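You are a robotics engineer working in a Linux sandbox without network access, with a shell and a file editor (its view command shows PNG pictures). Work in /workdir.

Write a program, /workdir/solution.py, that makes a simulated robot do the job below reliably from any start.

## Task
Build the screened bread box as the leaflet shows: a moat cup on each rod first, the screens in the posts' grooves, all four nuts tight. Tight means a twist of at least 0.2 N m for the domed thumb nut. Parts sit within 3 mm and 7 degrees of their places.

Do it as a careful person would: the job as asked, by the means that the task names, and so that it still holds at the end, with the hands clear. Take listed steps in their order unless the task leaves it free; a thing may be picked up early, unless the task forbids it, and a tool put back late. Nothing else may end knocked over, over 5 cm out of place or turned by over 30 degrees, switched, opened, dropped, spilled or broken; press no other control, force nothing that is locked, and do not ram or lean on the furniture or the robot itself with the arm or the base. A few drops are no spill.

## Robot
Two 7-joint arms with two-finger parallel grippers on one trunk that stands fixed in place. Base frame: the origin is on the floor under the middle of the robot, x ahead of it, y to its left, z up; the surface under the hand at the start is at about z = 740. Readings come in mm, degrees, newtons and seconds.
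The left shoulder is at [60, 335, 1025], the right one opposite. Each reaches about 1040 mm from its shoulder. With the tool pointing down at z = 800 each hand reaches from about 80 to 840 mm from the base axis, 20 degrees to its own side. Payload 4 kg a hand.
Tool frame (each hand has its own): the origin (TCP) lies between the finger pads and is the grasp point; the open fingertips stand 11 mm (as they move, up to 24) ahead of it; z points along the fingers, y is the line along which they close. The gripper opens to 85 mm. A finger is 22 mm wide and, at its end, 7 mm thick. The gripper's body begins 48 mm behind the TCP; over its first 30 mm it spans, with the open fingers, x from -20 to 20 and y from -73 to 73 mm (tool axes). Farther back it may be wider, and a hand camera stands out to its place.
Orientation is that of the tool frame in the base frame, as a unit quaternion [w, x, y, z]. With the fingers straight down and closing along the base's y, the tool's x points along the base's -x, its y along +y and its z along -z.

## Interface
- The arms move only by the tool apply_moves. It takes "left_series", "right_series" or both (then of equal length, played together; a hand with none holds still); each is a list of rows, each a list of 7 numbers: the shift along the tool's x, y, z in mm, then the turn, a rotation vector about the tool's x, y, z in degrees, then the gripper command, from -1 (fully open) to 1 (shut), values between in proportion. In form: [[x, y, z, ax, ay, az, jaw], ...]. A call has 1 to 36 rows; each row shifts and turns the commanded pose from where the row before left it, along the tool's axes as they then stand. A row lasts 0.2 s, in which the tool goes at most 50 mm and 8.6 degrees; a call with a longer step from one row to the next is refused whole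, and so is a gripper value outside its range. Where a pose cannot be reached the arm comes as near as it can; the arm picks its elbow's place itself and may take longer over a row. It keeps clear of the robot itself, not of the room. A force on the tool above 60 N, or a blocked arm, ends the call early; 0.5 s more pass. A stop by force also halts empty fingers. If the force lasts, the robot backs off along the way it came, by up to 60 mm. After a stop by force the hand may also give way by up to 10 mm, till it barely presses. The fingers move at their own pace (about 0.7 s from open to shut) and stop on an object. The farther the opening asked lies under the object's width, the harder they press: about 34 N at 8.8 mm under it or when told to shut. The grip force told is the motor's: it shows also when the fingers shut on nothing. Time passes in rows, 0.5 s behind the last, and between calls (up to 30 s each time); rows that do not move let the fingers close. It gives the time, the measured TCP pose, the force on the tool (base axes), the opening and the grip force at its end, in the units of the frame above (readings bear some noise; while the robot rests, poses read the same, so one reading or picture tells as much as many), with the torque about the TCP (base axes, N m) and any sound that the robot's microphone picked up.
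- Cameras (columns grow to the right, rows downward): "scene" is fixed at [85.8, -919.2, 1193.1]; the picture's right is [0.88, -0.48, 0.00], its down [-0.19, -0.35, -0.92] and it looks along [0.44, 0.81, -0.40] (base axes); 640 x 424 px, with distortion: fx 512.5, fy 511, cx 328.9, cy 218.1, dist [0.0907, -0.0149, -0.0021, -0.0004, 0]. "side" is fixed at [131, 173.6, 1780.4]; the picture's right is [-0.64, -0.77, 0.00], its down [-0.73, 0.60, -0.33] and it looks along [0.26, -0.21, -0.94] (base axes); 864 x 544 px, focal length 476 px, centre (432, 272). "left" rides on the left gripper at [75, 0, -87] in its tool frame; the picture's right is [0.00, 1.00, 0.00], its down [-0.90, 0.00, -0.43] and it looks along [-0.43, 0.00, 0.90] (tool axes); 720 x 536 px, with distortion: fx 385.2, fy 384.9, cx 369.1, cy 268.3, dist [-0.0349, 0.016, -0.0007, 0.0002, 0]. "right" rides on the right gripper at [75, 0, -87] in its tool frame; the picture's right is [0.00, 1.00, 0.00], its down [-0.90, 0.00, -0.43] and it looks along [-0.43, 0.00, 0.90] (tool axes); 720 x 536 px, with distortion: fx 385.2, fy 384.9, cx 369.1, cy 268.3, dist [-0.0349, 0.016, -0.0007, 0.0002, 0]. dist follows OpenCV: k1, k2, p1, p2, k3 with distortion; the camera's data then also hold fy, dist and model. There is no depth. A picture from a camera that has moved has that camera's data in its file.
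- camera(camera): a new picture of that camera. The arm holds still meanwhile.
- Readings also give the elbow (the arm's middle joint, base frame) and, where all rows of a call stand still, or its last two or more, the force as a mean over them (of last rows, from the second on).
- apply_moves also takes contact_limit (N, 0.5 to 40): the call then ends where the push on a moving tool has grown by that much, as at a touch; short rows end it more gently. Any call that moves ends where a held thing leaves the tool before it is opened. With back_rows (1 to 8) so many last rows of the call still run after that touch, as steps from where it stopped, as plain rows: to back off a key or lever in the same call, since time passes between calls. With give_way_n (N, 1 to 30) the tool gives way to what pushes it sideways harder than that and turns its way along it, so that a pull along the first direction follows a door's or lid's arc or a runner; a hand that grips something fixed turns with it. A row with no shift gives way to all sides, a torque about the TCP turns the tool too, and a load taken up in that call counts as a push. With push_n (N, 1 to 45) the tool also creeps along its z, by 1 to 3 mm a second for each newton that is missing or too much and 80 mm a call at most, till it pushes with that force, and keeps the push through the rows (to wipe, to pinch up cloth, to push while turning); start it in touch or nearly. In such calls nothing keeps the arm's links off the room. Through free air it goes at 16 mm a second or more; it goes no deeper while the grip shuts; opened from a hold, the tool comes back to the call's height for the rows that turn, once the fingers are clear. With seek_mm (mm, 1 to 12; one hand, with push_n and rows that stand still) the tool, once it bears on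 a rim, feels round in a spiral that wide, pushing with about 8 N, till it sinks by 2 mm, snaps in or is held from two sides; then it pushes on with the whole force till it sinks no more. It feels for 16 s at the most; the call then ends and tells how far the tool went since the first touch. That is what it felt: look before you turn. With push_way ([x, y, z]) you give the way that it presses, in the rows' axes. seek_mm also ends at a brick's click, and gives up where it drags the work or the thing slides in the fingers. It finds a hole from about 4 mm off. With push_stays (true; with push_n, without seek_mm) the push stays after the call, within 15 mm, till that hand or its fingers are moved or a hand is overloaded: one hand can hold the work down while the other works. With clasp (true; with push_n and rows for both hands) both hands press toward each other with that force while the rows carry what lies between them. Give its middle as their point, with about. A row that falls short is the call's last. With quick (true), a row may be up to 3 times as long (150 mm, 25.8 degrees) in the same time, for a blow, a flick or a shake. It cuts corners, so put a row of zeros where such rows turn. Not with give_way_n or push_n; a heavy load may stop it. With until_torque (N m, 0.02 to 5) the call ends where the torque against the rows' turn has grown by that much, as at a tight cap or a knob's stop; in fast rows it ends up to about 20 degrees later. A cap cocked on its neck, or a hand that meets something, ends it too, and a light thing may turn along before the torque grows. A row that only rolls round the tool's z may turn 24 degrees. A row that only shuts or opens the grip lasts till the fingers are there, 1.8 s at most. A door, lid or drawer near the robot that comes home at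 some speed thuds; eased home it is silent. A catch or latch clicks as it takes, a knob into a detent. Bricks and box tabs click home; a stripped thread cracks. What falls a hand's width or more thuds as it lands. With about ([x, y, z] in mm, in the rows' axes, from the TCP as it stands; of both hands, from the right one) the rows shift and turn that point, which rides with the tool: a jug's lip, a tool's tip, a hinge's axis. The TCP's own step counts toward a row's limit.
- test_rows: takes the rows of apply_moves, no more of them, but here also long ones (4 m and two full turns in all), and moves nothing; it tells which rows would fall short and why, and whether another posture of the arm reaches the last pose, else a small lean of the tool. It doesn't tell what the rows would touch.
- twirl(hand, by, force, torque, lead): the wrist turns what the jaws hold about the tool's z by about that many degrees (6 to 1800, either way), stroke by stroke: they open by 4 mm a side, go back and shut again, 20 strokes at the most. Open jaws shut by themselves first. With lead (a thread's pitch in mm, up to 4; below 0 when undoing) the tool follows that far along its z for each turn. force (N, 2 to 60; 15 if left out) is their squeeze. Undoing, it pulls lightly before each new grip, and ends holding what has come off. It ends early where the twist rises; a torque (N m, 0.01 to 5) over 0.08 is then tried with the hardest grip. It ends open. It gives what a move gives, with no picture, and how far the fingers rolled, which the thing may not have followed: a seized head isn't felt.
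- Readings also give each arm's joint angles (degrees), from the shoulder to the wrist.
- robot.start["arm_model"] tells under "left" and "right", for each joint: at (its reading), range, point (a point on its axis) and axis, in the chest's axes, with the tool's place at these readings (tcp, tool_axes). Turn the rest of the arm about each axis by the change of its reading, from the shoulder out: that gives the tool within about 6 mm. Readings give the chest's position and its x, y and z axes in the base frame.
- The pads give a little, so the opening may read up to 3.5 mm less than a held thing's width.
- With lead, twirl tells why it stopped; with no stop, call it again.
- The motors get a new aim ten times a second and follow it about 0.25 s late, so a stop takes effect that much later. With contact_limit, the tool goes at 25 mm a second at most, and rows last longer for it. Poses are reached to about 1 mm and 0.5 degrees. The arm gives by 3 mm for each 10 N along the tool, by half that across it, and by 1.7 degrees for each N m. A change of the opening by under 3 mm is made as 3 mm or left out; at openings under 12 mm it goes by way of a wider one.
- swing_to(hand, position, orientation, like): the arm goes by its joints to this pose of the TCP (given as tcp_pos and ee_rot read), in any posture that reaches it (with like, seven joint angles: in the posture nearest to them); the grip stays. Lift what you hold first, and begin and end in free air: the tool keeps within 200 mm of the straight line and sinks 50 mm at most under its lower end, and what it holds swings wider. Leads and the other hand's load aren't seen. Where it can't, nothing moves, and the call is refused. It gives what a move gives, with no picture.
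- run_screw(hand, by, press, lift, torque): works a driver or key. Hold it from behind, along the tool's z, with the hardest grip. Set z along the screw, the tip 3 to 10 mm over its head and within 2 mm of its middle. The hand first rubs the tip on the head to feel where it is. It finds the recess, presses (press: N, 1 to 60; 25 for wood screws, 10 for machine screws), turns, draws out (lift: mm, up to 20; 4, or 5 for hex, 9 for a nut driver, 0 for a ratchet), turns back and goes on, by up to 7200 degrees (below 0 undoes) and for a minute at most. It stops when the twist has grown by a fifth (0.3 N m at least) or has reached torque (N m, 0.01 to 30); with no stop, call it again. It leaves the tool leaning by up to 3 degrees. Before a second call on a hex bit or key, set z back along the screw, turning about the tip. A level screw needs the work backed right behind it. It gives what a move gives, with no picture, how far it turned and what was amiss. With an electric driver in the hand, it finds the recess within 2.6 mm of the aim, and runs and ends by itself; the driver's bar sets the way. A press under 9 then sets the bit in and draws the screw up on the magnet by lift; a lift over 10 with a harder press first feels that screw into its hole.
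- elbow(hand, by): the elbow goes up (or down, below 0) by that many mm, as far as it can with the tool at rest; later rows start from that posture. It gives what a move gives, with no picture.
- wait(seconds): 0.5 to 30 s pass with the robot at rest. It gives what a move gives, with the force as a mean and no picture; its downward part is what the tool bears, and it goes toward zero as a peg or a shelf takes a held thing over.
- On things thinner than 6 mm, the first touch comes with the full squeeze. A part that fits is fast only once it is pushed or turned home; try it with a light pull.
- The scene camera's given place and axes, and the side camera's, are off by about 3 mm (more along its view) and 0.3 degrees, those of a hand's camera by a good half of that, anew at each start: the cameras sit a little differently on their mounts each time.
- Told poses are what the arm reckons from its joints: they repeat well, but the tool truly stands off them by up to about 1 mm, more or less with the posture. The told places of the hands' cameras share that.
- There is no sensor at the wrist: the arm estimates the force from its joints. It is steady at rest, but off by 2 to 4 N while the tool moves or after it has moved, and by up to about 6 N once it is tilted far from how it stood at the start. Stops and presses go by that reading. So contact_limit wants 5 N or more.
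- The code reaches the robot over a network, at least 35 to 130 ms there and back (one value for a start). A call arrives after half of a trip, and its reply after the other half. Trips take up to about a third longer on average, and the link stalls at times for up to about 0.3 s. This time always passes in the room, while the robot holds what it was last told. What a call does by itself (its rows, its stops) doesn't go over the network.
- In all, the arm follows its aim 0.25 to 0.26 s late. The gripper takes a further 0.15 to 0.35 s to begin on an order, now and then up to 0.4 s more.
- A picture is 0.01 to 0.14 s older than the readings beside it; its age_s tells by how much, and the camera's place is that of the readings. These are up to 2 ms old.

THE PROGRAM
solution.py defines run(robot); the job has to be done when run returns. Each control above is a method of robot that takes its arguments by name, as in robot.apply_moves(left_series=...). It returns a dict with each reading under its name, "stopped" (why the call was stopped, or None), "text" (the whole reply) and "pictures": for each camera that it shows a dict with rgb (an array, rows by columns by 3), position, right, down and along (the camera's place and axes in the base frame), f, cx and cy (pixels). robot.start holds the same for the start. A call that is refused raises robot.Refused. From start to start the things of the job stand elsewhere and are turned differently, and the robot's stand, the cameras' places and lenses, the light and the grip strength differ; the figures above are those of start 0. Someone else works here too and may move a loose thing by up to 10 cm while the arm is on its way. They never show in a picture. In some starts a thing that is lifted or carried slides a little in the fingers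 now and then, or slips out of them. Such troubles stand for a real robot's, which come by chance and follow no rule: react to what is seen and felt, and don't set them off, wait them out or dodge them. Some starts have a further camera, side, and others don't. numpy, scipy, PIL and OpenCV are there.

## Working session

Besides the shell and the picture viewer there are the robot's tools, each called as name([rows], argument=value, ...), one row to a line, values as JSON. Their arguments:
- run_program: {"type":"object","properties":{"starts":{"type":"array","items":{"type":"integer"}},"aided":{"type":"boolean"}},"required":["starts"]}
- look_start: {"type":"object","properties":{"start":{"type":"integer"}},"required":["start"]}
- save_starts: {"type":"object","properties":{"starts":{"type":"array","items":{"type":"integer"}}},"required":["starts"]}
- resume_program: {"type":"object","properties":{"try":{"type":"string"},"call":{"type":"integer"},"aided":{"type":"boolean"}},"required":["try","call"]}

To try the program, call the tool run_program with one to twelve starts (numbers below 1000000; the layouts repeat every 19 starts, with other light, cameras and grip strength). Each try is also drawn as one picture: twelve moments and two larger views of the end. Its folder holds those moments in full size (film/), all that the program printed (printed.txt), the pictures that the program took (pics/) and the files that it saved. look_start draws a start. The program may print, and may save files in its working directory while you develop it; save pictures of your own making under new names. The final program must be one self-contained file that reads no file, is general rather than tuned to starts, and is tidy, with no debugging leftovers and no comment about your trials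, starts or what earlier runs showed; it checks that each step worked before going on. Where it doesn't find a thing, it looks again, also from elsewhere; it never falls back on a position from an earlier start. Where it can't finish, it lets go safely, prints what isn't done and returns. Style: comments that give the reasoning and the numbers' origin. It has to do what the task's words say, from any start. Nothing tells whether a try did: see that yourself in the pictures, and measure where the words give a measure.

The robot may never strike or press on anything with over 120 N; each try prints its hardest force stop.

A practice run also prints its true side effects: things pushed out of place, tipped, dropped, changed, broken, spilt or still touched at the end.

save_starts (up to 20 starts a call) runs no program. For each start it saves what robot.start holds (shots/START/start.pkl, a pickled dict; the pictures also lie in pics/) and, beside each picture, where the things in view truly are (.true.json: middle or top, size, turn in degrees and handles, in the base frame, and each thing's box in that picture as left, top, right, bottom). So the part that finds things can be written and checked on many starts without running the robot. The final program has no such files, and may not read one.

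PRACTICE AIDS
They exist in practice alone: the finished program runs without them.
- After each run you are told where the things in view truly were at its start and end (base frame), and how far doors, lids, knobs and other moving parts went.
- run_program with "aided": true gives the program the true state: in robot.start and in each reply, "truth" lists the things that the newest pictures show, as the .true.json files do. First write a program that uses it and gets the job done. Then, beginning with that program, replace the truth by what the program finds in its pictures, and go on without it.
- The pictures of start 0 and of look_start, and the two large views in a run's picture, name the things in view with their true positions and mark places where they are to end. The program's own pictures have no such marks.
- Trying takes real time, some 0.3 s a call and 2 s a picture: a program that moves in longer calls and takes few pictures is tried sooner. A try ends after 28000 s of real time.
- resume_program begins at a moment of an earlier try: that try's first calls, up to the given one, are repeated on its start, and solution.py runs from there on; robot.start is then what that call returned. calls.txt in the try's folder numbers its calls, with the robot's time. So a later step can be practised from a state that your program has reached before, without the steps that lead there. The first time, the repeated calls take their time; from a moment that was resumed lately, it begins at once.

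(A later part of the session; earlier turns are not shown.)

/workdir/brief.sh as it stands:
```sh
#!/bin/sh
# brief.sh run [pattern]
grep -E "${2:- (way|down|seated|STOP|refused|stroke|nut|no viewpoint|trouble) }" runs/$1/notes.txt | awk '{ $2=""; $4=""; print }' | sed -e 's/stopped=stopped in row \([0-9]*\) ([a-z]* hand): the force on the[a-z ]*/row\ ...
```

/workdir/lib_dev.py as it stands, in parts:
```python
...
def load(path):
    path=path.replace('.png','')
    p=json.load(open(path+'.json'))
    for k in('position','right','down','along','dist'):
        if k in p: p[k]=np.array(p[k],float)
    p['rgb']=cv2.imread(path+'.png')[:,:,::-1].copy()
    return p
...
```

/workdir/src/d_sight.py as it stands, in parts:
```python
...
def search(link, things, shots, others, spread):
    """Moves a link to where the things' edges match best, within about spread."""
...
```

run_program(starts=[2,4,12,13,14,18], aided=true)

```text
start 2: the program ran to its end; ended at 2467 s after 1093 calls; force stops 0; side effects: none; picture: runs/027_start2/film.png
truly, at the start (base frame, mm): bread box plinth middle [536.0, -7.0, 831.0], turned -91.0 degrees; rimmed floor board middle [578.0, 238.0, 768.0], turned -87.0 degrees; green roof board middle [555.0, -268.0, 769.0], turned -93.0 degrees; moat cup middle [321.0, -106.0, 756.0], turned -65.0 degrees; grooved post middle [419.0, -192.0, 792.0], turned -112.0 degrees; moat cup middle [355.0, -196.0, 756.0], turned -62.0 degrees; grooved post middle [414.0, -233.0, 792.0], turned 94.0 degrees; moat cup middle [331.0, -298.0, 756.0], turned -117.0 degrees; grooved post middle [434.0, -310.0, 792.0], turned 8.0 degrees; moat cup middle [340.0, -426.0, 756.0], turned -66.0 degrees; grooved post middle [400.0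, -356.0, 792.0], turned 172.0 degrees; long fly screen middle [423.0, 339.0, 798.0], turned -57.0 degrees; long fly screen middle [395.0, 320.0, 798.0], turned -57.0 degrees; short fly screen middle [366.0, 302.0, 798.0], turned -57.0 degrees; short fly screen middle [338.0, 283.0, 798.0], turned -57.0 degrees; domed thumb nut middle [382.0, 70.0, 750.0], turned 30.0 degrees
truly, at the end (base frame, mm): bread box plinth middle [534.0, 0.0, 831.0], turned -93.0 degrees; rimmed floor board middle [535.0, 0.0, 794.0], turned -93.0 degrees; green roof board middle [534.0, 0.0, 908.0], turned -92.0 degrees; moat cup middle [461.0, -86.0, 772.0], turned -67.0 degrees; grooved post middle [469.0, 93.0, 848.0], turned -89.0 degrees; moat cup middle [608.0, 88.0, 772.0], turned -62.0 degrees; grooved post middle [461.0, -86.0, 848.0], turned 4.0 degrees; moat cup middle [600.0, -93.0, 772.0], turned -114.0 degrees; grooved post middle [600.0, -92.0, 848.0], turned 81.0 degrees; moat cup middle [469.0, 93.0, 772.0], turned -24.0 degrees; grooved post middle [608.0, 87.0, 848.0], turned -180.0 degrees; long fly screen middle [465.0, 4.0, 848.0], turned -93.0 degrees; long fly screen middle [605.0, -3.0, 848.0], turned 88.0 degrees; short fly screen middle [538.0, 90.0, 848.0], turned -3.0 degrees; short fly screen middle [531.0, -88.0, 848.0], turned 178.0 degrees; domed thumb nut middle [460.0, -86.0, 919.0], turned 40.0 degrees
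Trouble: the cup is not where it was.
Trouble: the left hand did not arrive: [ 3.7 -5.1 -0.4 -0.  -0.1  0.1].
The bread box is built.

start 4: the program ran to its end; ended at 2315 s after 1048 calls; force stops 0; side effects: none; picture: runs/027_start4/film.png
truly, at the start (base frame, mm): bread box plinth middle [616.0, 0.0, 831.0], turned 178.0 degrees; rimmed floor board middle [644.0, 240.0, 768.0], turned -93.0 degrees; green roof board middle [621.0, -239.0, 769.0], turned -95.0 degrees; moat cup middle [421.0, -109.0, 756.0], turned -125.0 degrees; grooved post middle [465.0, -189.0, 792.0], turned -111.0 degrees; moat cup middle [392.0, -220.0, 756.0], turned -81.0 degrees; grooved post middle [462.0, -244.0, 792.0], turned 85.0 degrees; moat cup middle [394.0, -305.0, 756.0], turned -99.0 degrees; grooved post middle [473.0, -306.0, 792.0], turned -18.0 degrees; moat cup middle [411.0, -417.0, 756.0], turned -93.0 degrees; grooved post middle [559.0, -398.0, 792.0], turned 163.0 degrees; long fly screen middle [487.0, 294.0, 798.0], turned -88.0 degrees; long fly screen middle [453.0, 293.0, 798.0], turned -88.0 degrees; short fly screen middle [419.0, 292.0, 798.0], turned -88.0 degrees; short fly screen middle [385.0, 291.0, 798.0], turned -88.0 degrees; domed thumb nut middle [458.0, 131.0, 750.0], turned 45.0 degrees
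truly, at the end (base frame, mm): bread box plinth middle [615.0, -2.0, 831.0], turned 176.0 degrees; rimmed floor board middle [616.0, -3.0, 794.0], turned 176.0 degrees; green roof board middle [615.0, -2.0, 908.0], turned 176.0 degrees; moat cup middle [709.0, 61.0, 772.0], turned -104.0 degrees; grooved post middle [700.0, -78.0, 848.0], turned 86.0 degrees; moat cup middle [520.0, -65.0, 772.0], turned -74.0 degrees; grooved post middle [710.0, 61.0, 848.0], turned 175.0 degrees; moat cup middle [700.0, -78.0, 772.0], turned -106.0 degrees; grooved post middle [520.0, -65.0, 848.0], turned -4.0 degrees; moat cup middle [531.0, 74.0, 772.0], turned -99.0 degrees; grooved post middle [531.0, 74.0, 848.0], turned -93.0 degrees; long fly screen middle [620.0, 68.0, 848.0], turned -4.0 degrees; long fly screen middle [611.0, -72.0, 848.0], turned 176.0 degrees; short fly screen middle [525.0, 4.0, 848.0], turned -94.0 degrees; short fly screen middle [705.0, -9.0, 848.0], turned -94.0 degrees; domed thumb nut middle [700.0, -79.0, 919.0], turned 16.0 degrees
The bread box is built.

start 12: the program ran to its end; ended at 1745 s after 695 calls; force stops 0; side effects: fs nut0 on the floor; fs nut1 on the floor; fs nut2 on the floor; fs nut3 on the floor; fs nut0 was dropped, not set down; fs nut2 was dropped, not set down; picture: runs/027_start12/film.png
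truly, at the start (base frame, mm): bread box plinth middle [662.0, -1.0, 831.0], turned -90.0 degrees; rimmed floor board middle [718.0, 251.0, 768.0], turned -92.0 degrees; green roof board middle [694.0, -249.0, 769.0], turned -89.0 degrees; moat cup middle [508.0, -96.0, 756.0], turned 138.0 degrees; grooved post middle [577.0, -153.0, 792.0], turned -82.0 degrees; moat cup middle [495.0, -185.0, 756.0], turned -78.0 degrees; grooved post middle [568.0, -231.0, 792.0], turned 78.0 degrees; moat cup middle [510.0, -312.0, 756.0], turned -107.0 degrees; grooved post middle [570.0, -300.0, 792.0], turned 5.0 degrees; moat cup middle [499.0, -396.0, 756.0], turned 101.0 degrees; grooved post middle [591.0, -386.0, 792.0], turned 162.0 degrees; long fly screen middle [577.0, 266.0, 798.0], turned -83.0 degrees; long fly screen middle [543.0, 262.0, 798.0], turned -83.0 degrees; short fly screen middle [510.0, 258.0, 798.0], turned -83.0 degrees; short fly screen middle [476.0, 253.0, 798.0], turned -83.0 degrees; domed thumb nut middle [464.0, 108.0, 750.0], turned 168.0 degrees
truly, at the end (base frame, mm): bread box plinth middle [663.0, -2.0, 831.0], turned -90.0 degrees; rimmed floor board middle [663.0, -1.0, 794.0], turned -90.0 degrees; green roof board middle [694.0, -249.0, 769.0], turned -88.0 degrees; moat cup middle [593.0, 88.0, 772.0], turned -159.0 degrees; grooved post middle [592.0, 88.0, 848.0], turned -90.0 degrees; moat cup middle [593.0, -92.0, 772.0], turned -58.0 degrees; grooved post middle [585.0, -318.0, 751.0], turned 16.0 degrees; moat cup middle [732.0, 89.0, 772.0], turned -122.0 degrees; grooved post middle [594.0, -92.0, 848.0], turned 1.0 degrees; moat cup middle [734.0, -91.0, 772.0], turned 101.0 degrees; grooved post middle [733.0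, -91.0, 848.0], turned 90.0 degrees; long fly screen middle [577.0, 266.0, 798.0], turned -83.0 degrees; long fly screen middle [543.0, 262.0, 798.0], turned -83.0 degrees; short fly screen middle [510.0, 258.0, 798.0], turned -83.0 degrees; short fly screen middle [476.0, 253.0, 798.0], turned -83.0 degrees; domed thumb nut middle [364.0, -90.0, 10.0], turned -166.0 degrees
Trouble: the cup is not where it was.
Trouble: a post is no longer where it was.
Trouble: the right hand did not arrive: stopped in row 7 (right hand): the held thing left the tool; the commanded pose is now the measured one.
Trouble: the right hand did not arrive: [ 0.7 -2.1  9.4 -0.3 -0.6  0. ].
Trouble: the nut is not where it was.
Trouble: the nut is not where it was.
Trouble: the nut is not where it was.
Trouble: the nut is not where it was.
Not done: 1 x post to fit, 2 x long screen to fit, 2 x short screen to fit, 1 x roof to fit, 4 x nut to fit, 4 x nut to tighten

start 13: the program ran to its end; ended at 2399 s after 1128 calls; force stops 0; side effects: none; picture: runs/027_start13/film.png
truly, at the start (base frame, mm): bread box plinth middle [546.0, 1.0, 831.0], turned -88.0 degrees; rimmed floor board middle [588.0, 294.0, 768.0], turned -83.0 degrees; green roof board middle [556.0, -250.0, 769.0], turned -86.0 degrees; moat cup middle [360.0, -140.0, 756.0], turned 10.0 degrees; grooved post middle [383.0, -55.0, 792.0], turned -86.0 degrees; moat cup middle [323.0, -234.0, 756.0], turned -58.0 degrees; grooved post middle [431.0, -255.0, 792.0], turned 80.0 degrees; moat cup middle [343.0, -319.0, 756.0], turned -88.0 degrees; grooved post middle [406.0, -311.0, 792.0], turned 9.0 degrees; moat cup middle [543.0, -425.0, 756.0], turned 56.0 degrees; grooved post middle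 [471.0, -409.0, 792.0], turned 154.0 degrees; long fly screen middle [413.0, 300.0, 798.0], turned -92.0 degrees; long fly screen middle [379.0, 301.0, 798.0], turned -92.0 degrees; short fly screen middle [345.0, 302.0, 798.0], turned -92.0 degrees; short fly screen middle [311.0, 303.0, 798.0], turned -92.0 degrees; domed thumb nut middle [409.0, 148.0, 750.0], turned -86.0 degrees
truly, at the end (base frame, mm): bread box plinth middle [546.0, 1.0, 831.0], turned -88.0 degrees; rimmed floor board middle [546.0, 0.0, 794.0], turned -88.0 degrees; green roof board middle [546.0, 2.0, 908.0], turned -88.0 degrees; moat cup middle [479.0, -91.0, 772.0], turned -49.0 degrees; grooved post middle [473.0, 89.0, 848.0], turned -88.0 degrees; moat cup middle [473.0, 88.0, 772.0], turned -67.0 degrees; grooved post middle [613.0, 93.0, 848.0], turned -178.0 degrees; moat cup middle [612.0, 93.0, 772.0], turned -87.0 degrees; grooved post middle [479.0, -91.0, 848.0], turned 7.0 degrees; moat cup middle [618.0, -88.0, 772.0], turned 51.0 degrees; grooved post middle [618.0, -87.0, 848.0], turned 89.0 degrees; long fly screen middle [475.0, -1.0, 848.0], turned -88.0 degrees; long fly screen middle [615.0, 3.0, 848.0], turned -88.0 degrees; short fly screen middle [543.0, 91.0, 848.0], turned -178.0 degrees; short fly screen middle [549.0, -88.0, 848.0], turned -178.0 degrees; domed thumb nut middle [478.0, -91.0, 919.0], turned -109.0 degrees
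Trouble: a nut is not down on the roof.
The bread box is built.

start 14: the program ran to its end; ended at 2538 s after 1143 calls; force stops 0; side effects: none; picture: runs/027_start14/film.png
truly, at the start (base frame, mm): bread box plinth middle [556.0, -53.0, 831.0], turned 166.0 degrees; rimmed floor board middle [555.0, 203.0, 768.0], turned -91.0 degrees; green roof board middle [566.0, -349.0, 769.0], turned -77.0 degrees; moat cup middle [317.0, -115.0, 756.0], turned -84.0 degrees; grooved post middle [387.0, -144.0, 792.0], turned -63.0 degrees; moat cup middle [356.0, -285.0, 756.0], turned -75.0 degrees; grooved post middle [358.0, -199.0, 792.0], turned 117.0 degrees; moat cup middle [342.0, -406.0, 756.0], turned -100.0 degrees; grooved post middle [381.0, -344.0, 792.0], turned -10.0 degrees; moat cup middle [340.0, -480.0, 756.0], turned -17.0 degrees; grooved post middle [425.0, -296.0, 792.0], turned -158.0 degrees; long fly screen middle [416.0, 260.0, 798.0], turned -80.0 degrees; long fly screen middle [383.0, 255.0, 798.0], turned -80.0 degrees; short fly screen middle [349.0, 249.0, 798.0], turned -80.0 degrees; short fly screen middle [316.0, 243.0, 798.0], turned -80.0 degrees; domed thumb nut middle [369.0, -12.0, 750.0], turned 159.0 degrees
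truly, at the end (base frame, mm): bread box plinth middle [558.0, -45.0, 831.0], turned 164.0 degrees; rimmed floor board middle [559.0, -45.0, 794.0], turned -16.0 degrees; green roof board middle [558.0, -46.0, 908.0], turned 165.0 degrees; moat cup middle [664.0, -2.0, 772.0], turned -82.0 degrees; grooved post middle [490.0, 46.0, 848.0], turned -103.0 degrees; moat cup middle [453.0, -89.0, 772.0], turned -22.0 degrees; grooved post middle [664.0, -3.0, 848.0], turned 162.0 degrees; moat cup middle [490.0, 47.0, 772.0], turned -96.0 degrees; grooved post middle [626.0, -137.0, 848.0], turned 75.0 degrees; moat cup middle [626.0, -137.0, 772.0], turned -8.0 degrees; grooved post middle [453.0, -88.0, 848.0], turned -15.0 degrees; long fly screen middle [577.0, 22.0, 848.0], turned -16.0 degrees; long fly screen middle [539.0, -113.0, 848.0], turned 164.0 degrees; short fly screen middle [471.0, -21.0, 848.0], turned -106.0 degrees; short fly screen middle [645.0, -70.0, 848.0], turned -105.0 degrees; domed thumb nut middle [664.0, -2.0, 919.0], turned -177.0 degrees
Trouble: the fingers shut to 0.0 mm on the cup.
Trouble: the left hand did not arrive: [ 5.2 -4.3 -0.3 -0.5 -0.3 -0.2].
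The bread box is built.

start 18: the program ran to its end; ended at 2520 s after 1093 calls; force stops 0; side effects: none; picture: runs/027_start18/film.png
truly, at the start (base frame, mm): bread box plinth middle [434.0, -51.0, 831.0], turned -91.0 degrees; rimmed floor board middle [540.0, 225.0, 768.0], turned -104.0 degrees; green roof board middle [501.0, -318.0, 769.0], turned -81.0 degrees; moat cup middle [284.0, -215.0, 756.0], turned -93.0 degrees; grooved post middle [357.0, -206.0, 792.0], turned -101.0 degrees; moat cup middle [268.0, -289.0, 756.0], turned -93.0 degrees; grooved post middle [360.0, -261.0, 792.0], turned 81.0 degrees; moat cup middle [288.0, -376.0, 756.0], turned -104.0 degrees; grooved post middle [320.0, -305.0, 792.0], turned -2.0 degrees; moat cup middle [265.0, -498.0, 756.0], turned 5.0 degrees; grooved post middle [347.0, -413.0, 792.0], turned 170.0 degrees; long fly screen middle [394.0, 261.0, 798.0], turned -92.0 degrees; long fly screen middle [360.0, 262.0, 798.0], turned -92.0 degrees; short fly screen middle [326.0, 264.0, 798.0], turned -92.0 degrees; short fly screen middle [292.0, 265.0, 798.0], turned -92.0 degrees; domed thumb nut middle [294.0, 374.0, 750.0], turned -14.0 degrees
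truly, at the end (base frame, mm): bread box plinth middle [433.0, -65.0, 831.0], turned -97.0 degrees; rimmed floor board middle [434.0, -65.0, 794.0], turned -97.0 degrees; green roof board middle [433.0, -64.0, 908.0], turned -97.0 degrees; moat cup middle [491.0, -164.0, 772.0], turned -82.0 degrees; grooved post middle [375.0, 33.0, 848.0], turned -97.0 degrees; moat cup middle [514.0, 15.0, 772.0], turned -104.0 degrees; grooved post middle [491.0, -163.0, 848.0], turned 83.0 degrees; moat cup middle [352.0, -145.0, 772.0], turned 101.0 degrees; grooved post middle [352.0, -145.0, 848.0], turned -7.0 degrees; moat cup middle [376.0, 33.0, 772.0], turned 49.0 degrees; grooved post middle [514.0, 16.0, 848.0], turned 173.0 degrees; long fly screen middle [363.0, -56.0, 848.0], turned -97.0 degrees; long fly screen middle [502.0, -74.0, 848.0], turned -97.0 degrees; short fly screen middle [445.0, 25.0, 848.0], turned 173.0 degrees; short fly screen middle [421.0, -154.0, 848.0], turned 173.0 degrees; domed thumb nut middle [353.0, -146.0, 919.0], turned -7.0 degrees
Trouble: the cup is not where it was.
Trouble: the left hand did not arrive: [ 1.3  4.8 -6.   1.   0.2  0.3].
The bread box is built.
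```

```bash
cd /workdir; W=170 sh brief.sh 027_start12 " (way|seated|STOP|refused|nut|no viewpoint|trouble|survey) "
```

```text
31 t69 survey plint(662,-0,-90) floor(717,251,88) roof(694,-249,-89) long (544,264,97) long (578,268,97) short(509,259,97) short(475,255,97) post(568,-231,79) post(591,-3
31 t69 way what=cup arm=left at=[508. -96. 740.] seat=3 to=[732. 90. 757.] worth=-1
35 t111 trouble what=the cup is not where it was
66 t176 survey plint(662,-0,-90) floor(717,252,88) roof(694,-249,-89) long (577,268,97) long (543,263,97) short(476,255,97) short(509,259,97) post(568,-231,78) post(577,-
66 t176 way what=cup arm=right at=[ 499. -395. 740.] seat=0 to=[732. -90. 756.] worth=-4
93 t251 seated miss=[ 0.3 0.8 -0.6] turned=0 tilt=0.3
93 t251 way what=cup arm=right at=[482. -47. 740.] seat=2 to=[593. 89. 756.] worth=-4
122 t309 seated miss=[-0.1 0.6 -0.7] turned=0 tilt=0.3
122 t309 way what=cup arm=right at=[ 495. -184. 740.] seat=1 to=[593. -91. 756.] worth=-4
150 t358 seated miss=[-0.1 -0.2 -0.6] turned=0 tilt=0.2
150 t358 way what=cup arm=right at=[ 509. -312. 740.] seat=3 to=[732. 90. 756.] worth=-5
154 t372 trouble what=a post is no longer where it was
185 t433 survey plint(662,-0,-90) cup(593,90,45) cup(592,-90,-30) cup(733,-91,60) floor(717,251,88) roof(694,-249,-89) long (544,263,97) long (512,239,97) short(476,255,9
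185 t433 way what=cup arm=right at=[ 509. -312. 740.] seat=3 to=[732. 90. 756.] worth=-10
212 t507 seated miss=[-0.2 -0.2 -1.1] turned=0 tilt=0.2
212 t507 way what=floor board arm=left at=[717. 251. 762.] seat=None to=[ 600. 0. 1140.] worth=-8
227 t556 way what=over arm=right worth=-29
265 t626 seated miss=[-0.9 0.3 -0.1] turned=0.0 tilt=0.2
265 t626 way what=post arm=right at=[ 570. -299. 740.] seat=1 to=[593. -91. 796.] worth=-3
297 t694 seated miss=[ 0.3 -0.1 -0.6] turned=0.4 tilt=0.1
297 t694 way what=post arm=right at=[ 577. -151. 740.] seat=2 to=[592. 89. 796.] worth=-6
327 t752 seated miss=[-0.3 -0.4 -0.7] turned=0.3 tilt=0.3
327 t752 way what=post arm=right at=[ 567. -231. 740.] seat=0 to=[733. -91. 796.] worth=-10
336 t781 STOP why=stopped in row 7 (right hand): the held thing left the tool; the commanded pose is now the measured one
336 t781 trouble what=the right hand did not arrive: stopped in row 7 (right hand): the held thing left the tool; the comm
367 t843 survey plint(662,-0,-90) cup(593,89,45) cup(593,-91,-30) cup(734,-90,60) floor(663,0,-90) post(593,-91,1) post(592,89,-90) cup(732,89,60) roof(694,-248,-88) long
367 t843 way what=post arm=right at=[ 588. -391. 740.] seat=0 to=[733. -90. 796.] worth=-16
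380 t906 trouble what=the right hand did not arrive: [ 0.7 -2.1 9.4 -0.3 -0.6 0. ]
415 t992 survey plint(662,-0,-90) cup(593,89,45) cup(593,-91,-30) cup(734,-90,60) floor(663,-0,-90) post(593,-91,0) post(592,89,-90) cup(732,89,60) roof(694,-249,-88) lon
415 t992 way what=post arm=right at=[ 598. -386. 740.] seat=0 to=[733. -90. 796.] worth=-21
452 t1090 seated miss=[-0.4 -0.9 -0.5] turned=0.6 tilt=0.8
452 t1090 way what=nut arm=left at=[505. -8. 740.] seat=None to=[360. -30. 740.] worth=1
468 t1131 trouble what=the nut is not where it was
499 t1192 survey plint(663,-1,-90) cup(593,89,45) cup(593,-91,-30) cup(733,-91,60) floor(663,0,-90) post(593,-91,1) post(592,89,-90) cup(732,89,60) post(733,-90,89) roof(
499 t1192 way what=nut arm=left at=[520. 98. 740.] seat=None to=[390. -30. 740.] worth=0
514 t1253 trouble what=the nut is not where it was
545 t1315 survey plint(662,-0,-90) cup(593,89,45) cup(593,-90,-30) cup(734,-90,60) floor(663,0,-90) post(593,-91,1) post(592,89,-90) cup(732,90,60) post(733,-90,89) roof(
573 t1403 survey plint(663,-0,-90) cup(593,89,45) cup(593,-91,-30) cup(734,-90,60) floor(663,0,-90) post(593,-91,0) post(592,89,-91) cup(733,89,60) post(733,-90,90) roof(
573 t1403 way what=nut arm=right at=[464. 110. 740.] seat=None to=[450. -30. 740.] worth=1
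588 t1464 way what=nut arm=right at=[450. -29. 740.] seat=None to=[300. 90. 740.] worth=0
602 t1496 trouble what=the nut is not where it was
633 t1560 survey plint(663,-1,-90) cup(593,89,45) cup(593,-91,-30) cup(734,-90,60) floor(663,0,-90) post(593,-91,1) post(592,89,-90) cup(732,89,60) post(733,-90,89) roof(
661 t1644 survey plint(663,-0,-90) cup(593,89,45) cup(593,-90,-30) cup(734,-90,60) floor(663,0,-90) post(593,-91,1) post(592,89,-90) cup(732,90,60) post(733,-90,89) roof(
661 t1644 way what=nut arm=right at=[444. 157. 740.] seat=None to=[420. 0. 740.] worth=-1
676 t1703 way what=nut arm=left at=[420. 1. 740.] seat=None to=[ 330. -120. 740.] worth=-2
691 t1735 trouble what=the nut is not where it was
```

View /workdir/runs/027_start12/film.png

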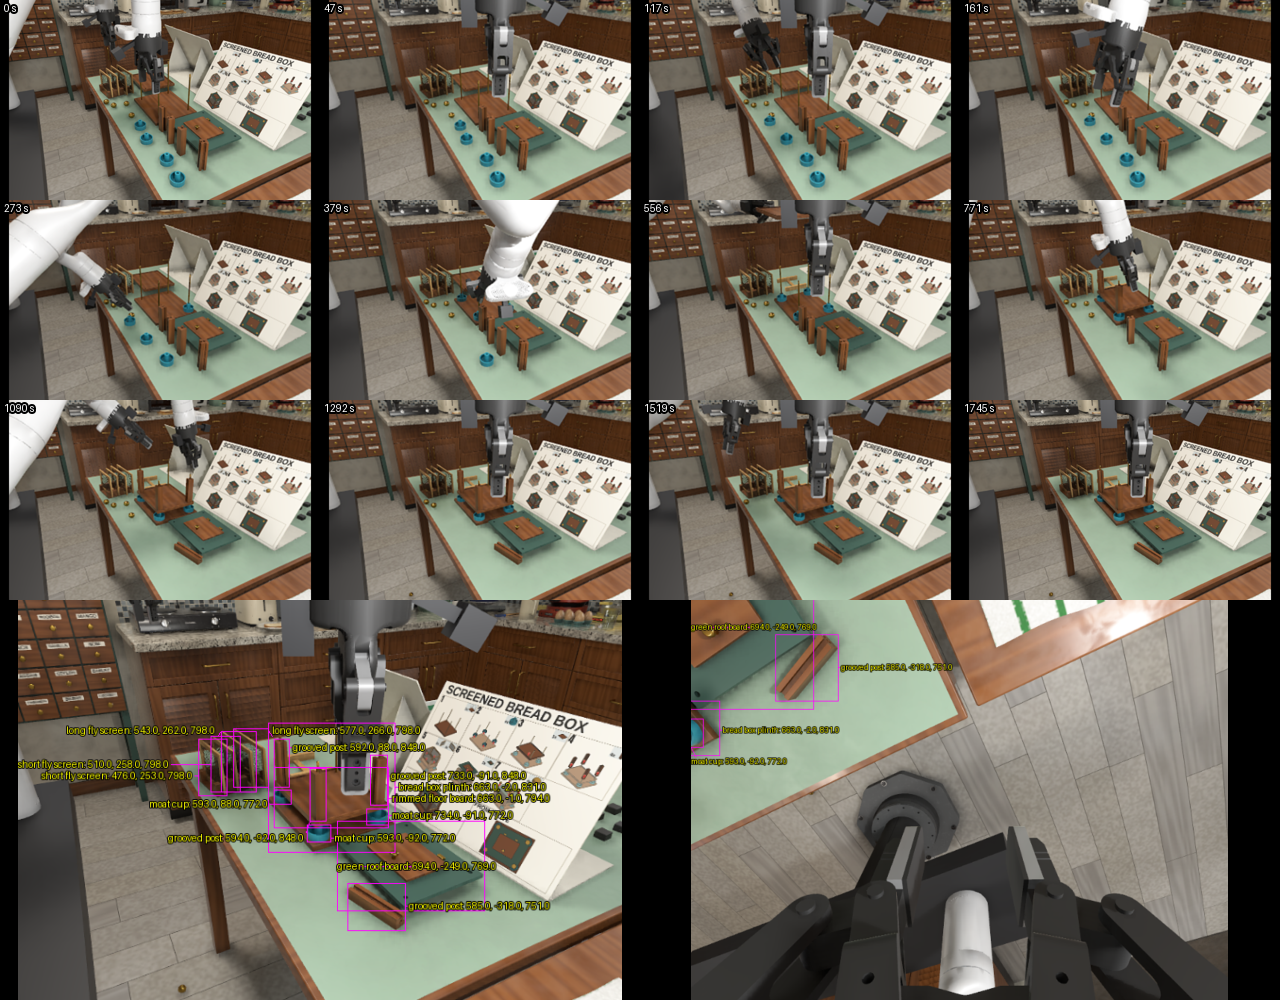

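```bash
cd /workdir; for r in 2 14 18 13; do echo == $r; grep -B3 " trouble " runs/027_start$r/notes.txt | awk '{ $2=""; $4=""; print }' | cut -c1-210; done; echo == 12;  grep -B3 " trouble " runs/027_start12/notes.txt | awk '{ $2=""; $4=""; print }' | cut -c1-330 | sed -n '1,19p' | grep -v survey
```

```text
== 2
87  t203  seated miss=[-0.9 -0.5 -0.2] turned=0 tilt=0.5
87  t203  way what=cup arm=left at=[ 330. -298. 740.] seat=2 to=[466. 84. 756.] worth=-7
92  t225  close near=[('roof', 38, (0.58)), ('post', 107, (0.58)), ('post', 265, (0.67)), ('post', 135, (0.78)), ('cup', 209, (0.01)), ('cup', 177, (0.81))] at=[ 329.7 -296.1 740. ] tilt=0.0 true-est=[11.3 57.1
92  t225  trouble what=the cup is not where it was
--   
806  t1751  stroke turns=4.3 stops=0 w=36.5
810  t1761  stroke turns=4.6 stops=0 w=35.9
814  t1772  stroke turns=4.9 stops=0 w=36.5
815  t1776  trouble what=the left hand did not arrive: [ 3.7 -5.1 -0.4 -0. -0.1 0.1]
== 14
31  t70  survey plint(556,-52,166) floor(556,203,89) roof(566,-349,-77) long (417,261,99) long (384,255,99) short(350,250,99) short(316,244,99) post(387,-144,-63) post(358,-198,117) post(381,-344,-10) post(425,
31  t70  way what=cup arm=left at=[ 317. -115. 740.] seat=1 to=[486. 38. 756.] worth=-3
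35  t113  close near=[('plin', 10, (0.37)), ('roof', 94, (0.46)), ('post', 214, (0.72)), ('post', 164, (0.53)), ('post', 15, (0.68)), ('cup', 22, (0.61)), ('cup', 208, (0.62))] at=[ 317.7 -114.2 740.1] tilt=0.0
38  t118  trouble what=the fingers shut to 0.0 mm on the cup
--   
918  t1967  stroke turns=0.9 stops=0 w=36.7
922  t1978  stroke turns=1.2 stops=0 w=35.6
926  t1988  stroke turns=1.5 stops=0 w=36.4
927  t1992  trouble what=the left hand did not arrive: [ 5.2 -4.3 -0.3 -0.5 -0.3 -0.2]
== 18
88  t212  seated miss=[ 0.5 -0.3 -0.9] turned=0 tilt=0.5
88  t212  way what=cup arm=right at=[ 265. -497. 740.] seat=2 to=[379. 36. 756.] worth=-17
92  t229  close near=[('plin', 160, (0.52)), ('floo', 12, (0.01)), ('roof', 180, (0.69)), ('long', 286, (0.5)), ('long', 174, (0.71)), ('post', 182, (0.52)), ('post', 190, (0.57)), ('post', 61, (0.68)), ('post'
92  t229  trouble what=the cup is not where it was
--   
641  t1368  down height=10.3 stopped=stopped in row 6 (left hand): the force on the too force=[-0.8, -2.4, -0.1]
644  t1383  measure match=[(40, (0.62)), (82, (0.31))] built=[(0.71), (0.57)] at=[ 352.5 -146.3 914.6] tilt=0.4 true-est=[-0.5 -1.7] foot=915.0 plinth=[-0.9 -1.6]
644  t1383  down felt=5.6
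646  t1390  trouble what=the left hand did not arrive: [ 1.3 4.8 -6. 1. 0.2 0.3]
== 13
827  t1706  stroke turns=6.4 stops=3 w=36.3
832  t1717  measure match=[(87, (0.59)), (82, (0.49))] built=[(0.54), (0.64)] at=[472.6 88.1 910.6] tilt=0.1 true-est=[ 5.4 -179.1] foot=915.0 plinth=[1.2 1. ]
833  t1720  nut gap=1.9 seen=True
833  t1720  trouble what=a nut is not down on the roof
== 12
31  t69  way what=cup arm=left at=[508. -96. 740.] seat=3 to=[732. 90. 757.] worth=-1
35  t111  close near=[('plin', 91, (0.66)), ('roof', 150, (0.75)), ('post', 330, (0.74)), ('post', 101, (0.66)), ('post', 80, (0.68)), ('post', 199, (0.75)), ('cup', 209, (0.03)), ('cup', 65, (0.67)), ('cup', 197, (0.77)), ('cup', 9, (0.54))] at=[507.6 -91.8 740. ] tilt=0.0 true-est=[-24.6 43.8] foot=740.0 plinth=[ 0.4 -1.1]
35  t111  trouble what=the cup is not where it was
--   
150  t358  seated miss=[-0.1 -0.2 -0.6] turned=0 tilt=0.2
150  t358  way what=cup arm=right at=[ 509. -312. 740.] seat=3 to=[732. 90. 756.] worth=-5
154  t372  close near=[('plin', 133, (0.45)), ('floo', 114, (0.47)), ('roof', 157, (0.72)), ('long', 132, (0.59)), ('post', 198, (0.71)), ('post', 241, (0.71)), ('post', 91, (0.1)), ('post', 113, (0.76)), ('cup', 209, (0.61)), ('cup', 62, (0.64)), ('cup', 209, (0.66))] at=[ 508.4 -312.8 740.3] tilt=0.0 true-est=[1.6 0.8] foot=74
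154  t372  trouble what=a post is no longer where it was
--   
327  t752  way what=post arm=right at=[ 567. -231. 740.] seat=0 to=[733. -91. 796.] worth=-10
331  t772  close near=[('plin', 106, (0.53)), ('cup', 133, (0.71)), ('cup', 86, (0.7)), ('floo', 136, (0.75)), ('roof', 206, (0.73)), ('post', 326, (0.75)), ('post', 47, (0.52)), ('post', 328, (0.71))] at=[ 567.9 -230.8 739.7] tilt=0.0 true-est=[ 0.1 -0.2] foot=740.0 plinth=[ 0.2 -1.5]
336  t781  STOP why=stopped in row 7 (right hand): the held thing left the tool; the commanded pose is now the measured one
336  t781  trouble what=the right hand did not arrive: stopped in row 7 (right hand): the held thing left the tool; the comm
--   
367  t843  way what=post arm=right at=[ 588. -391. 740.] seat=0 to=[733. -90. 796.] worth=-16
370  t884  close near=[('roof', 139, (0.72)), ('post', 173, (0.8)), ('fall', 84, (0.76))] at=[ 587.8 -391.1 739.9] tilt=0.0 true-est=[ 0.2 -0.9] foot=740.0 plinth=[ 0.7 -1.4]
379  t903  measure match=[(153, (0.25)), (308, (0.64))] built=[(0.73), (0.71)] at=[ 728.3 -100.1 943.9] tilt=7.5 true-est=[-2. -2.9] foot=917.0 plinth=[ 0.2 -1.4]
380  t906  trouble what=the right hand did not arrive: [ 0.7 -2.1 9.4 -0.3 -0.6 0. ]
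```

```bash
cd /workdir; for r in 2 4 13 14 18; do echo == $r; grep -E " (way what=strokes|stroke|nut) " runs/027_start$r/notes.txt | python3 -c "
import sys,re
o=''
for l in sys.stdin:
    if 'strokes' in l: o+='\n'+' '.join(l.split()[6:])+': '
    elif ' stroke ' in l:
        t,s=re.search(r'turns=(\S+) stops=(\d)',l).groups()
        if s!='0': o+=f'{t}*{s} '
    elif 'gap=' in l: o+=f'end {t} '+l.split('nut')[1].strip()
print(o)"; done
```

```text
== 2

arm=right seat=0 grip=0 sweep=108: 6.0*1 6.1*2 6.2*3 end 6.2 gap=1.22 seen=True
arm=left seat=2 grip=0 sweep=108: 0.4*1 0.9*1 1.0*2 
arm=left seat=2 grip=0 sweep=108: 1.4*1 1.4*2 1.4*3 end 1.4 gap=0.34 seen=True
arm=right seat=1 grip=0 sweep=108: 6.0*1 6.1*2 6.1*3 end 6.1 gap=1.25 seen=True
arm=left seat=3 grip=0 sweep=108: 1.7*1 3.9*1 6.1*1 6.1*2 6.2*3 end 6.2 gap=1.3 seen=True
== 4

arm=right seat=0 grip=2 sweep=108: 6.1*1 6.5*1 6.6*2 6.7*3 end 6.7 gap=0.67 seen=True
arm=left seat=2 grip=4 sweep=108: 6.2*1 6.5*1 6.7*2 6.7*3 end 6.7 gap=0.04 seen=True
arm=left seat=1 grip=0 sweep=108: 6.2*1 6.2*2 6.3*3 end 6.3 gap=0.79 seen=True
arm=right seat=3 grip=2 sweep=108: 6.0*1 6.1*2 6.1*3 end 6.1 gap=0.83 seen=True
== 13

arm=right seat=0 grip=2 sweep=108: 4.5*1 4.9*1 6.2*1 6.2*2 6.3*3 end 6.3 gap=0.85 seen=True
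arm=left seat=2 grip=0 sweep=108: 4.9*1 5.7*1 6.1*1 6.1*2 6.4*3 end 6.4 gap=1.9 seen=True
arm=left seat=2 grip=0 sweep=108: 0.3*1 0.3*2 0.3*3 end 0.3 gap=1.01 seen=True
arm=right seat=1 grip=0 sweep=108: 6.6*1 6.6*2 6.8*3 end 6.8 gap=1.14 seen=True
arm=left seat=3 grip=0 sweep=72: 5.8*1 5.9*2 6.0*3 end 6.0 gap=0.26 seen=True
== 14

arm=right seat=0 grip=0 sweep=108: 2.2*1 6.1*1 6.1*2 6.2*3 end 6.2 gap=0.32 seen=True
arm=right seat=2 grip=2 sweep=72: 6.0*1 6.1*2 6.2*3 end 6.2 gap=0.34 seen=True
arm=left seat=1 grip=0 sweep=108: 
arm=left seat=1 grip=0 sweep=108: 4.7*1 4.8*2 4.8*3 end 4.8 gap=0.42 seen=True
arm=right seat=3 grip=0 sweep=108: 6.1*1 6.1*2 6.2*3 end 6.2 gap=1.01 seen=True
== 18

arm=right seat=0 grip=0 sweep=108: 6.1*1 6.1*2 6.1*3 end 6.1 gap=0.76 seen=True
arm=left seat=2 grip=0 sweep=108: 6.2*1 6.5*2 6.5*3 end 6.5 gap=1.01 seen=True
arm=right seat=1 grip=0 sweep=108: 6.0*1 6.1*2 6.1*3 end 6.1 gap=0.29 seen=True
arm=left seat=3 grip=0 sweep=108: 1.9*1 2.3*1 6.1*1 6.1*2 6.1*3 end 6.1 gap=0.29 seen=True
```

```bash
cd /workdir; cat > calls.py <<'EOF'
import pickle,sys,numpy as np
from scipy.spatial.transform import Rotation as R
np.set_printoptions(suppress=True,linewidth=220,precision=1)
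L=pickle.load(open(f'runs/{sys.argv[1]}/log.pkl','rb')); a,b=int(sys.argv[2]),int(sys.argv[3]); st={}
for i,(n,k,r) in enumerate(L[:b+1]):
    st.update(r)
    if i<a or n=='camera': continue
    h=k.get('hand') or ('left' if 'left_series' in k else 'right'); w,x,y,z=st[h+'_ee_rot']; M=R.from_quat([x,y,z,w]).as_matrix()
    print(i,n[:5],h[0],len(k.get(h+'_series',[])),{a:b for a,b in k.items() if a in('contact_limit','until_torque','seek_mm')} or '',np.array(st[h+'_tcp_pos']),f'yaw{np.degrees(np.arctan2(-M[1,0],-M[0,0])):.0f} w{st[h+"_width"]}',np.array(st[h+'_force']).round(),*([np.array(st[h+'_joint angles']).round()] if len(sys.argv)>4 else []),(r.get('stopped') or r.get('refused') or '')[:60],'|'.join(l[:110] for l in r.get('text','').splitlines() if not l.startswith(('clock','left','right','chest','stopped'))))
EOF
python calls.py 027_start2 803 815 j; python calls.py 027_start14 919 927 j; python calls.py 027_start18 641 648
```

```text
803 apply l 16  [468.8  84.5 935.7] yaw-55 w36.7 [-1.  2.  1.] [  66.   38.   60.   92.  -34.   71. -125.]  
804 apply l 1  [470.1  85.7 935.8] yaw-55 w24.8 [1. 3. 1.] [  66.   38.   60.   92.  -34.   70. -126.]  
805 apply l 15 {'until_torque': 0.30000000000000004} [462.5  88.7 936. ] yaw-162 w24.8 [-6.  3.  3.] [ 51.  30.  31.  92. -17.  63. -33.]  
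806 apply l 1  [462.5  88.7 936.1] yaw-162 w36.5 [ 0. -0.  2.] [ 51.  30.  31.  92. -17.  63. -33.]  
807 apply l 16  [469.   85.  935.7] yaw-54 w36.5 [1. 1. 2.] [  66.   38.   58.   91.  -33.   70. -127.]  
808 apply l 1  [470.   85.5 935.9] yaw-54 w25.7 [3. 2. 3.] [  66.   38.   58.   91.  -33.   70. -127.]  
809 apply l 15 {'until_torque': 0.30000000000000004} [462.9  89.2 935.6] yaw-163 w25.1 [-6.  5.  3.] [ 51.  30.  31.  92. -17.  64. -33.]  
810 apply l 1  [462.9  89.2 935.7] yaw-163 w35.9 [0. 0. 1.] [ 51.  30.  31.  92. -17.  64. -33.]  
811 apply l 16  [469.9  84.3 935.9] yaw-55 w35.9 [-0.  1.  1.] [  66.   37.   58.   92.  -33.   70. -127.]  
812 apply l 1  [471.5  85.3 936.1] yaw-55 w24.8 [2. 3. 2.] [  66.   37.   58.   92.  -33.   70. -126.]  
813 apply l 15 {'until_torque': 0.30000000000000004} [461.3  91.  935.8] yaw-162 w24.8 [-6.  8.  6.] [ 51.  29.  31.  92. -16.  63. -33.]  
814 apply l 1  [461.3  91.  935.9] yaw-162 w36.5 [0. 1. 3.] [ 51.  29.  31.  92. -16.  63. -33.]  
815 apply l 16  [470.2  81.7 935.4] yaw-55 w36.5 [-0.  2.  1.] [  66.   38.   58.   91.  -33.   70. -127.]  
919 apply l 16  [490.   37.2 937. ] yaw-50 w36.7 [-3.  1. -2.] [  68.   45.   65.   83.  -41.   77. -132.]  
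920 apply l 1  [491.1  37.8 936.9] yaw-50 w24.4 [-0.  1.  0.] [  68.   45.   65.   83.  -41.   77. -132.]  
921 apply l 15 {'until_torque': 0.30000000000000004} [482.7  39.4 936.6] yaw-159 w24.4 [-7.  4.  1.] [ 57.  36.  38.  83. -23.  69. -37.]  
922 apply l 1  [482.7  39.5 936.7] yaw-159 w35.6 [-1. -1.  1.] [ 57.  36.  38.  83. -23.  69. -37.]  
923 apply l 16  [490.2  35.2 936.7] yaw-50 w35.6 [-2.  0.  0.] [  68.   45.   64.   82.  -41.   77. -132.]  
924 apply l 1  [491.3  35.5 937.5] yaw-50 w25.5 [-1.  0.  1.] [  68.   45.   64.   82.  -41.   77. -132.]  
925 apply l 15 {'until_torque': 0.30000000000000004} [481.7  41.  936.8] yaw-158 w25.5 [-10.   5.   3.] [ 56.  36.  38.  83. -23.  69. -38.]  
926 apply l 1  [481.6  41.1 936.8] yaw-158 w36.4 [-1. -2.  0.] [ 56.  36.  38.  83. -23.  69. -38.]  
927 apply l 16  [492.   33.1 936.5] yaw-51 w36.4 [-3. -0.  1.] [  68.   45.   64.   82.  -41.   77. -132.]  
642 apply l 3 {'seek_mm': 3} [ 353.6 -139.1  940.7] yaw81 w24.8 [ -2. -11.   8.]  the left tool went since the first touch: [-7.5, -2.8, -0.5]
645 apply l 1  [ 353.6 -139.   940.7] yaw81 w38.1 [-0. -2.  0.]  
646 apply l 7 {'contact_limit': 12} [ 355.  -134.3  985.8] yaw84 w38.1 [ 0. -2.  1.]  
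647 swing r 0  [ 425.2 -497.9 1116.1] yaw155 w38.1 [ 1. -1.  3.]  
648 swing l 0  [ 424.7  499.  1116. ] yaw-155 w38.1 [ 1. -2. -0.]  
```

```bash
cd /workdir; python calls.py 027_start18 626 646 j | cut -c1-200; grep -E "^ *6[34][0-9] " runs/027_start18/notes.txt | cut -c1-200; cat > plinthtrack.py <<'EOF'
import pickle,sys,numpy as np,re
for run in sys.argv[1:]:
    L=pickle.load(open(f'runs/{run}/log.pkl','rb')); N=[(int(l.split()[0]),re.search(r'what=(\S+)',l).group(1)) for l in open(f'runs/{run}/notes.txt') if ' way ' in l]
    last=None; o=[]; P=[]
    for i,(n,k,r) in enumerate(L):
        for t in r.get('truth',[]) if n in('camera','start') else []:
            if 'plinth' in t['name']: P.append((i,np.array([*t['centre'][:2],t['yaw']])))
    for (a,w),(b,_) in zip(N,N[1:]+[(len(L),0)]):
        p0=[p for i,p in P if i<=a][-1]; p1=[p for i,p in P if i<=b][-1]; d=p1-p0; d[2]=(d[2]+180)%360-180
        if abs(d).max()>1: o.append(f'{a}:{w}{d.astype(int).tolist()}'.replace(' ',''))
    print(run,*o)
EOF
python plinthtrack.py 027_start2 027_start4 027_start13 027_start14 027_start18
```

```text
627 apply l 1 {'contact_limit': 10} [298.7 380.7 816.8] yaw58 w38.1 [-1. -2.  2.] [-75.  76. -86. 119.  49.  76.  86.]  
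628 apply l 7 {'contact_limit': 10} [298.7 380.  766.3] yaw58 w38.1 [ 0. -3.  1.] [-74.  80. -80. 120.  56.  72.  86.]  
629 apply l 1  [298.3 380.8 766.5] yaw58 w24.8 [-0. -3.  1.] [-74.  80. -80. 120.  56.  72.  85.]  
630 apply l 4  [299.4 380.6 811.7] yaw58 w24.8 [ 0. -2. -0.] [-74.  76. -85. 120.  50.  75.  85.]  
631 apply l 7  [298.4 380.5 967.9] yaw57 w24.8 [ 1. -1. -1.] [ -78.   62. -102.  110.   30.   90.   87.]  
632 apply l 21  [ 359.3 -137.4  968.7] yaw84 w24.8 [-0. -2. -0.] [  7.  40. -62.  96.  24.  40.  25.]  
633 swing r 0  [ 360.2 -221.7 1019.8] yaw90 w38.1 [0. 3. 2.] [-69.  24. -60. 118. -32.  63. -62.]  
636 apply l 5  [ 360.9 -136.8  952.6] yaw84 w24.8 [-1. -3.  0.] [  8.  41. -61.  97.  25.  38.  25.]  
639 apply l 6 {'contact_limit': 6} [ 361.2 -136.6  945.5] yaw85 w24.8 [-1. -2. -0.] [  8.  42. -60.  98.  26.  36.  25.] stopped in row 6 (left hand): the force on the tool changed  
642 apply l 3 {'seek_mm': 3} [ 353.6 -139.1  940.7] yaw81 w24.8 [ -2. -11.   8.] [  7.  43. -61.  99.  26.  34.  28.]  the left tool went since the first touch: [-7.5, -2.8, -0.5]
645 apply l 1  [ 353.6 -139.   940.7] yaw81 w38.1 [-0. -2.  0.] [  7.  43. -61.  99.  26.  34.  28.]  
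646 apply l 7 {'contact_limit': 12} [ 355.  -134.3  985.8] yaw84 w38.1 [ 0. -2.  1.] [  7.  38. -63.  94.  22.  44.  26.]  
 635 p235 t1361 c253 measure match=[(53, (0.73)), (86, (0.29))] built=[(0.74), (0.54)] at=[ 358.9 -144.   942. ] tilt=0.6 true-est=[ 0.2 -1.1] foot=942.0 plinth=[ 0.2 -0.9]
 638 p237 t1365 c255 measure match=[(58, (0.71)), (95, (0.35))] built=[(0.7), (0.54)] at=[ 359.8 -143.3  925.7] tilt=1.0 true-est=[ 0.2 -0.5] foot=926.0 plinth=[ 0.4 -1.1]
 638 p237 t1365 c255 line miss=[-0.14  0.11 -0.26  1.03 -0.04  0.  ] offset=0.29
 641 p239 t1368 c256 measure match=[(55, (0.68)), (96, (0.33))] built=[(0.67), (0.53)] at=[ 360.4 -143.7  919.3] tilt=0.7 true-est=[-0.5 -1.4] foot=919.0 plinth=[ 0.1 -1.3]
 641 p239 t1368 c256 down height=10.3 stopped=stopped in row 6 (left hand): the force on the too force=[-0.8, -2.4, -0.1]
 644 p241 t1383 c258 measure match=[(40, (0.62)), (82, (0.31))] built=[(0.71), (0.57)] at=[ 352.5 -146.3  914.6] tilt=0.4 true-est=[-0.5 -1.7] foot=915.0 plinth=[-0.9 -1.6]
 644 p241 t1383 c258 down felt=5.6
 646 p241 t1390 c258 trouble what=the left hand did not arrive: [ 1.3  4.8 -6.   1.   0.2  0.3]
027_start2 559:nut[-5,1,-1] 738:strokes[1,5,0]
027_start4
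027_start13 31:cup[1,-2,0] 727:strokes[0,3,0]
027_start14 902:strokes[1,5,-1] 958:strokes[1,2,-1]
027_start18 59:cup[4,-11,-4] 622:nut[-7,-5,-1]
```

```bash
cd /workdir; python calls.py 027_start18 72 88 | cut -c1-200; grep -E "^ *[78][0-9] " runs/027_start18/notes.txt | grep -v close | cut -c1-190; for r in 2 4 12 13 14 18; do grep -E " (way|down) " runs/027_start$r/notes.txt | python3 -c "
import sys,re
o=''
for l in sys.stdin:
    if ' way ' in l:
        if 'strokes' not in l: o+=' | '+re.search(r'what=(\S+)',l).group(1)[:3]
    else:
        k,v=re.search(r'down (\w+)=(\S+)',l).groups(); o+=f' {k[0]}{float(v):.0f}'+('*' if 'stopped=stop' in l else '')
print('$r',o)"; done
```

```text
74 apply l 6  [ 495.7 -153.3  970.7] yaw-62 w15.3 [ 1. -1. -2.]  
77 apply l 11 {'contact_limit': 6} [ 495.9 -153.   948.2] yaw-62 w15.3 [ 0. -2. -2.]  
80 apply l 34 {'contact_limit': 12} [ 495.8 -153.7  818. ] yaw-62 w15.3 [ 0. -0. -0.]  
81 apply l 8 {'contact_limit': 8} [ 495.7 -153.9  800.5] yaw-62 w15.3 [ 1. -1.  2.]  
84 apply l 1  [ 495.3 -153.4  799.2] yaw-62 w29.9 [ 0. -2.  0.]  
85 apply l 6 {'contact_limit': 12} [ 495.5 -154.   845.4] yaw-66 w29.9 [ 1. -1. -0.]  
86 apply l 4  [ 495.1 -153.4  976.2] yaw-66 w29.9 [ 0. -2. -1.]  
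  73 p26 t191 c46 measure match=[(183, (0.69)), (184, (0.64))] built=[(0.72), (0.62)] at=[ 501.7 -141.3  940.8] tilt=0.4 true-est=[-0.6 -0.7] foot=941.0 plinth=[ 0.  -1.1]
  76 p28 t193 c46 measure match=[(183, (0.67)), (177, (0.64))] built=[(0.75), (0.62)] at=[ 499.4 -157.8  926. ] tilt=0.3 true-est=[-0.4 -0.2] foot=926.0 plinth=[-0.  -1.2]
  76 p28 t193 c46 line miss=[ 0.08 -0.24 -0.01 -0.06 -0.27  0.  ] offset=0.25
  79 p30 t197 c47 measure match=[(184, (0.69)), (179, (0.65))] built=[(0.68), (0.62)] at=[ 498.7 -158.1  903.5] tilt=0.4 true-est=[-0.8  0.1] foot=903.0 plinth=[ 0.1 -1.1]
  79 p30 t197 c47 down height=147.4 stopped=None force=[0.1, -1.6, -1.9]
  83 p32 t207 c47 measure match=[(176, (0.59)), (164, (0.49))] built=[(0.83), (0.55)] at=[ 498.9 -158.7  755.6] tilt=0.1 true-est=[-0.8 -0.3] foot=756.0 plinth=[-0.8 -0.9]
  83 p32 t207 c47 down slid=-0.4 stopped=None force=[1.0, -1.2, 2.2]
  88 p34 t212 c48 measure match=[(52, (0.86)), (185, (0.7))] built=[(0.66), (0.62)] at=[ 499.  -158.6  755.1] tilt=0.5 true-est=[-1.  -0.3] foot=756.0 plinth=[-1.1 -0.7]
  88 p34 t212 c48 seated miss=[ 0.5 -0.3 -0.9] turned=0 tilt=0.5
  88 p34 t212 c49 way what=cup arm=right at=[ 265. -497.  740.] seat=2 to=[379.  36. 756.] worth=-17
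2  | cup h147 s-0 | cup h147 s-0 | cup | cup h146 s-0 | cup h147 s-0 | flo h122* f115 s37 | pos h107 s0 | pos h107 s-1 | pos h108 s-0 | pos h113* f35 s-1 | lon h103* f102 h103* f103 h86 s-1 | lon h104* f86 s-0 | sho h86 s0 | sho h105* f86 s-0 | roo h11 | nut h7 | nut h13* f6 | nut h7 | nut h7
4  | cup h147 s-0 | cup h146 s-0 | cup h147 s-1 | cup h147 s-1 | flo | ove | ove h122* f116 s37 | pos h112* f33 s-0 | pos h107 s0 | pos h106 s-0 | pos h113 f27 s-2 | lon h104* f87 s-0 | lon h100* f99 h87 s-1 | sho h86 s-1 | sho h86 s0 | roo | ove h12 | nut h6 | nut h6* | nut h6 | nut h7*
12  | cup | cup h147 s-1 | cup h147 s-1 | cup h147 s-0 | cup | cup h147 s-0 | flo | ove h122* f115 s37 | pos h112* f32 s-1 | pos h107 s0 | pos | pos | pos h113* f33 s-0 | nut | nut | nut | nut | nut | nut
14  | cup | cup h147 s-1 | cup h147 s-0 | cup h148 s-0 | cup | cup h147 s-0 | flo | ove h116 s36 | pos h113* f33 s-1 | pos h113* f33 s0 | pos h113* f33 s-0 | pos h113* f33 s-1 | lon h86 s-0 | lon h87 s0 | sho h87 s0 | sho h87 s-0 | roo | ove h13 | nut h6 | nut h6 | nut h7 | nut h6
18  | cup h148 s-0 | cup h147 s-0 | cup | cup h146 s-0 | pos | cup h147 s-0 | flo | ove | ove h115 s36 | pos h112* f32 s-1 | pos h112* f32 s-1 | pos h106 s-0 | pos h113* f33 s-1 | lon h87 s-0 | lon h104* f86 s-3 | sho h88 s-0 | sho h87 s-1 | roo h12 | nut h6 | nut h6 | nut h6 | nut h10* f6 | nutTraceback (most recent call last):
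  File "<string>", line 8, in <module>
    k,v=re.search(r'down (\w+)=(\S+)',l).groups(); o+=f' {k[0]}{float(v):.0f}'+('*' if 'stopped=stop' in l else '')
        ^^^^^^^^^^^^^^^^^^^^^^^^^^^^^^^^^^^^^^^
AttributeError: 'NoneType' object has no attribute 'groups'
```

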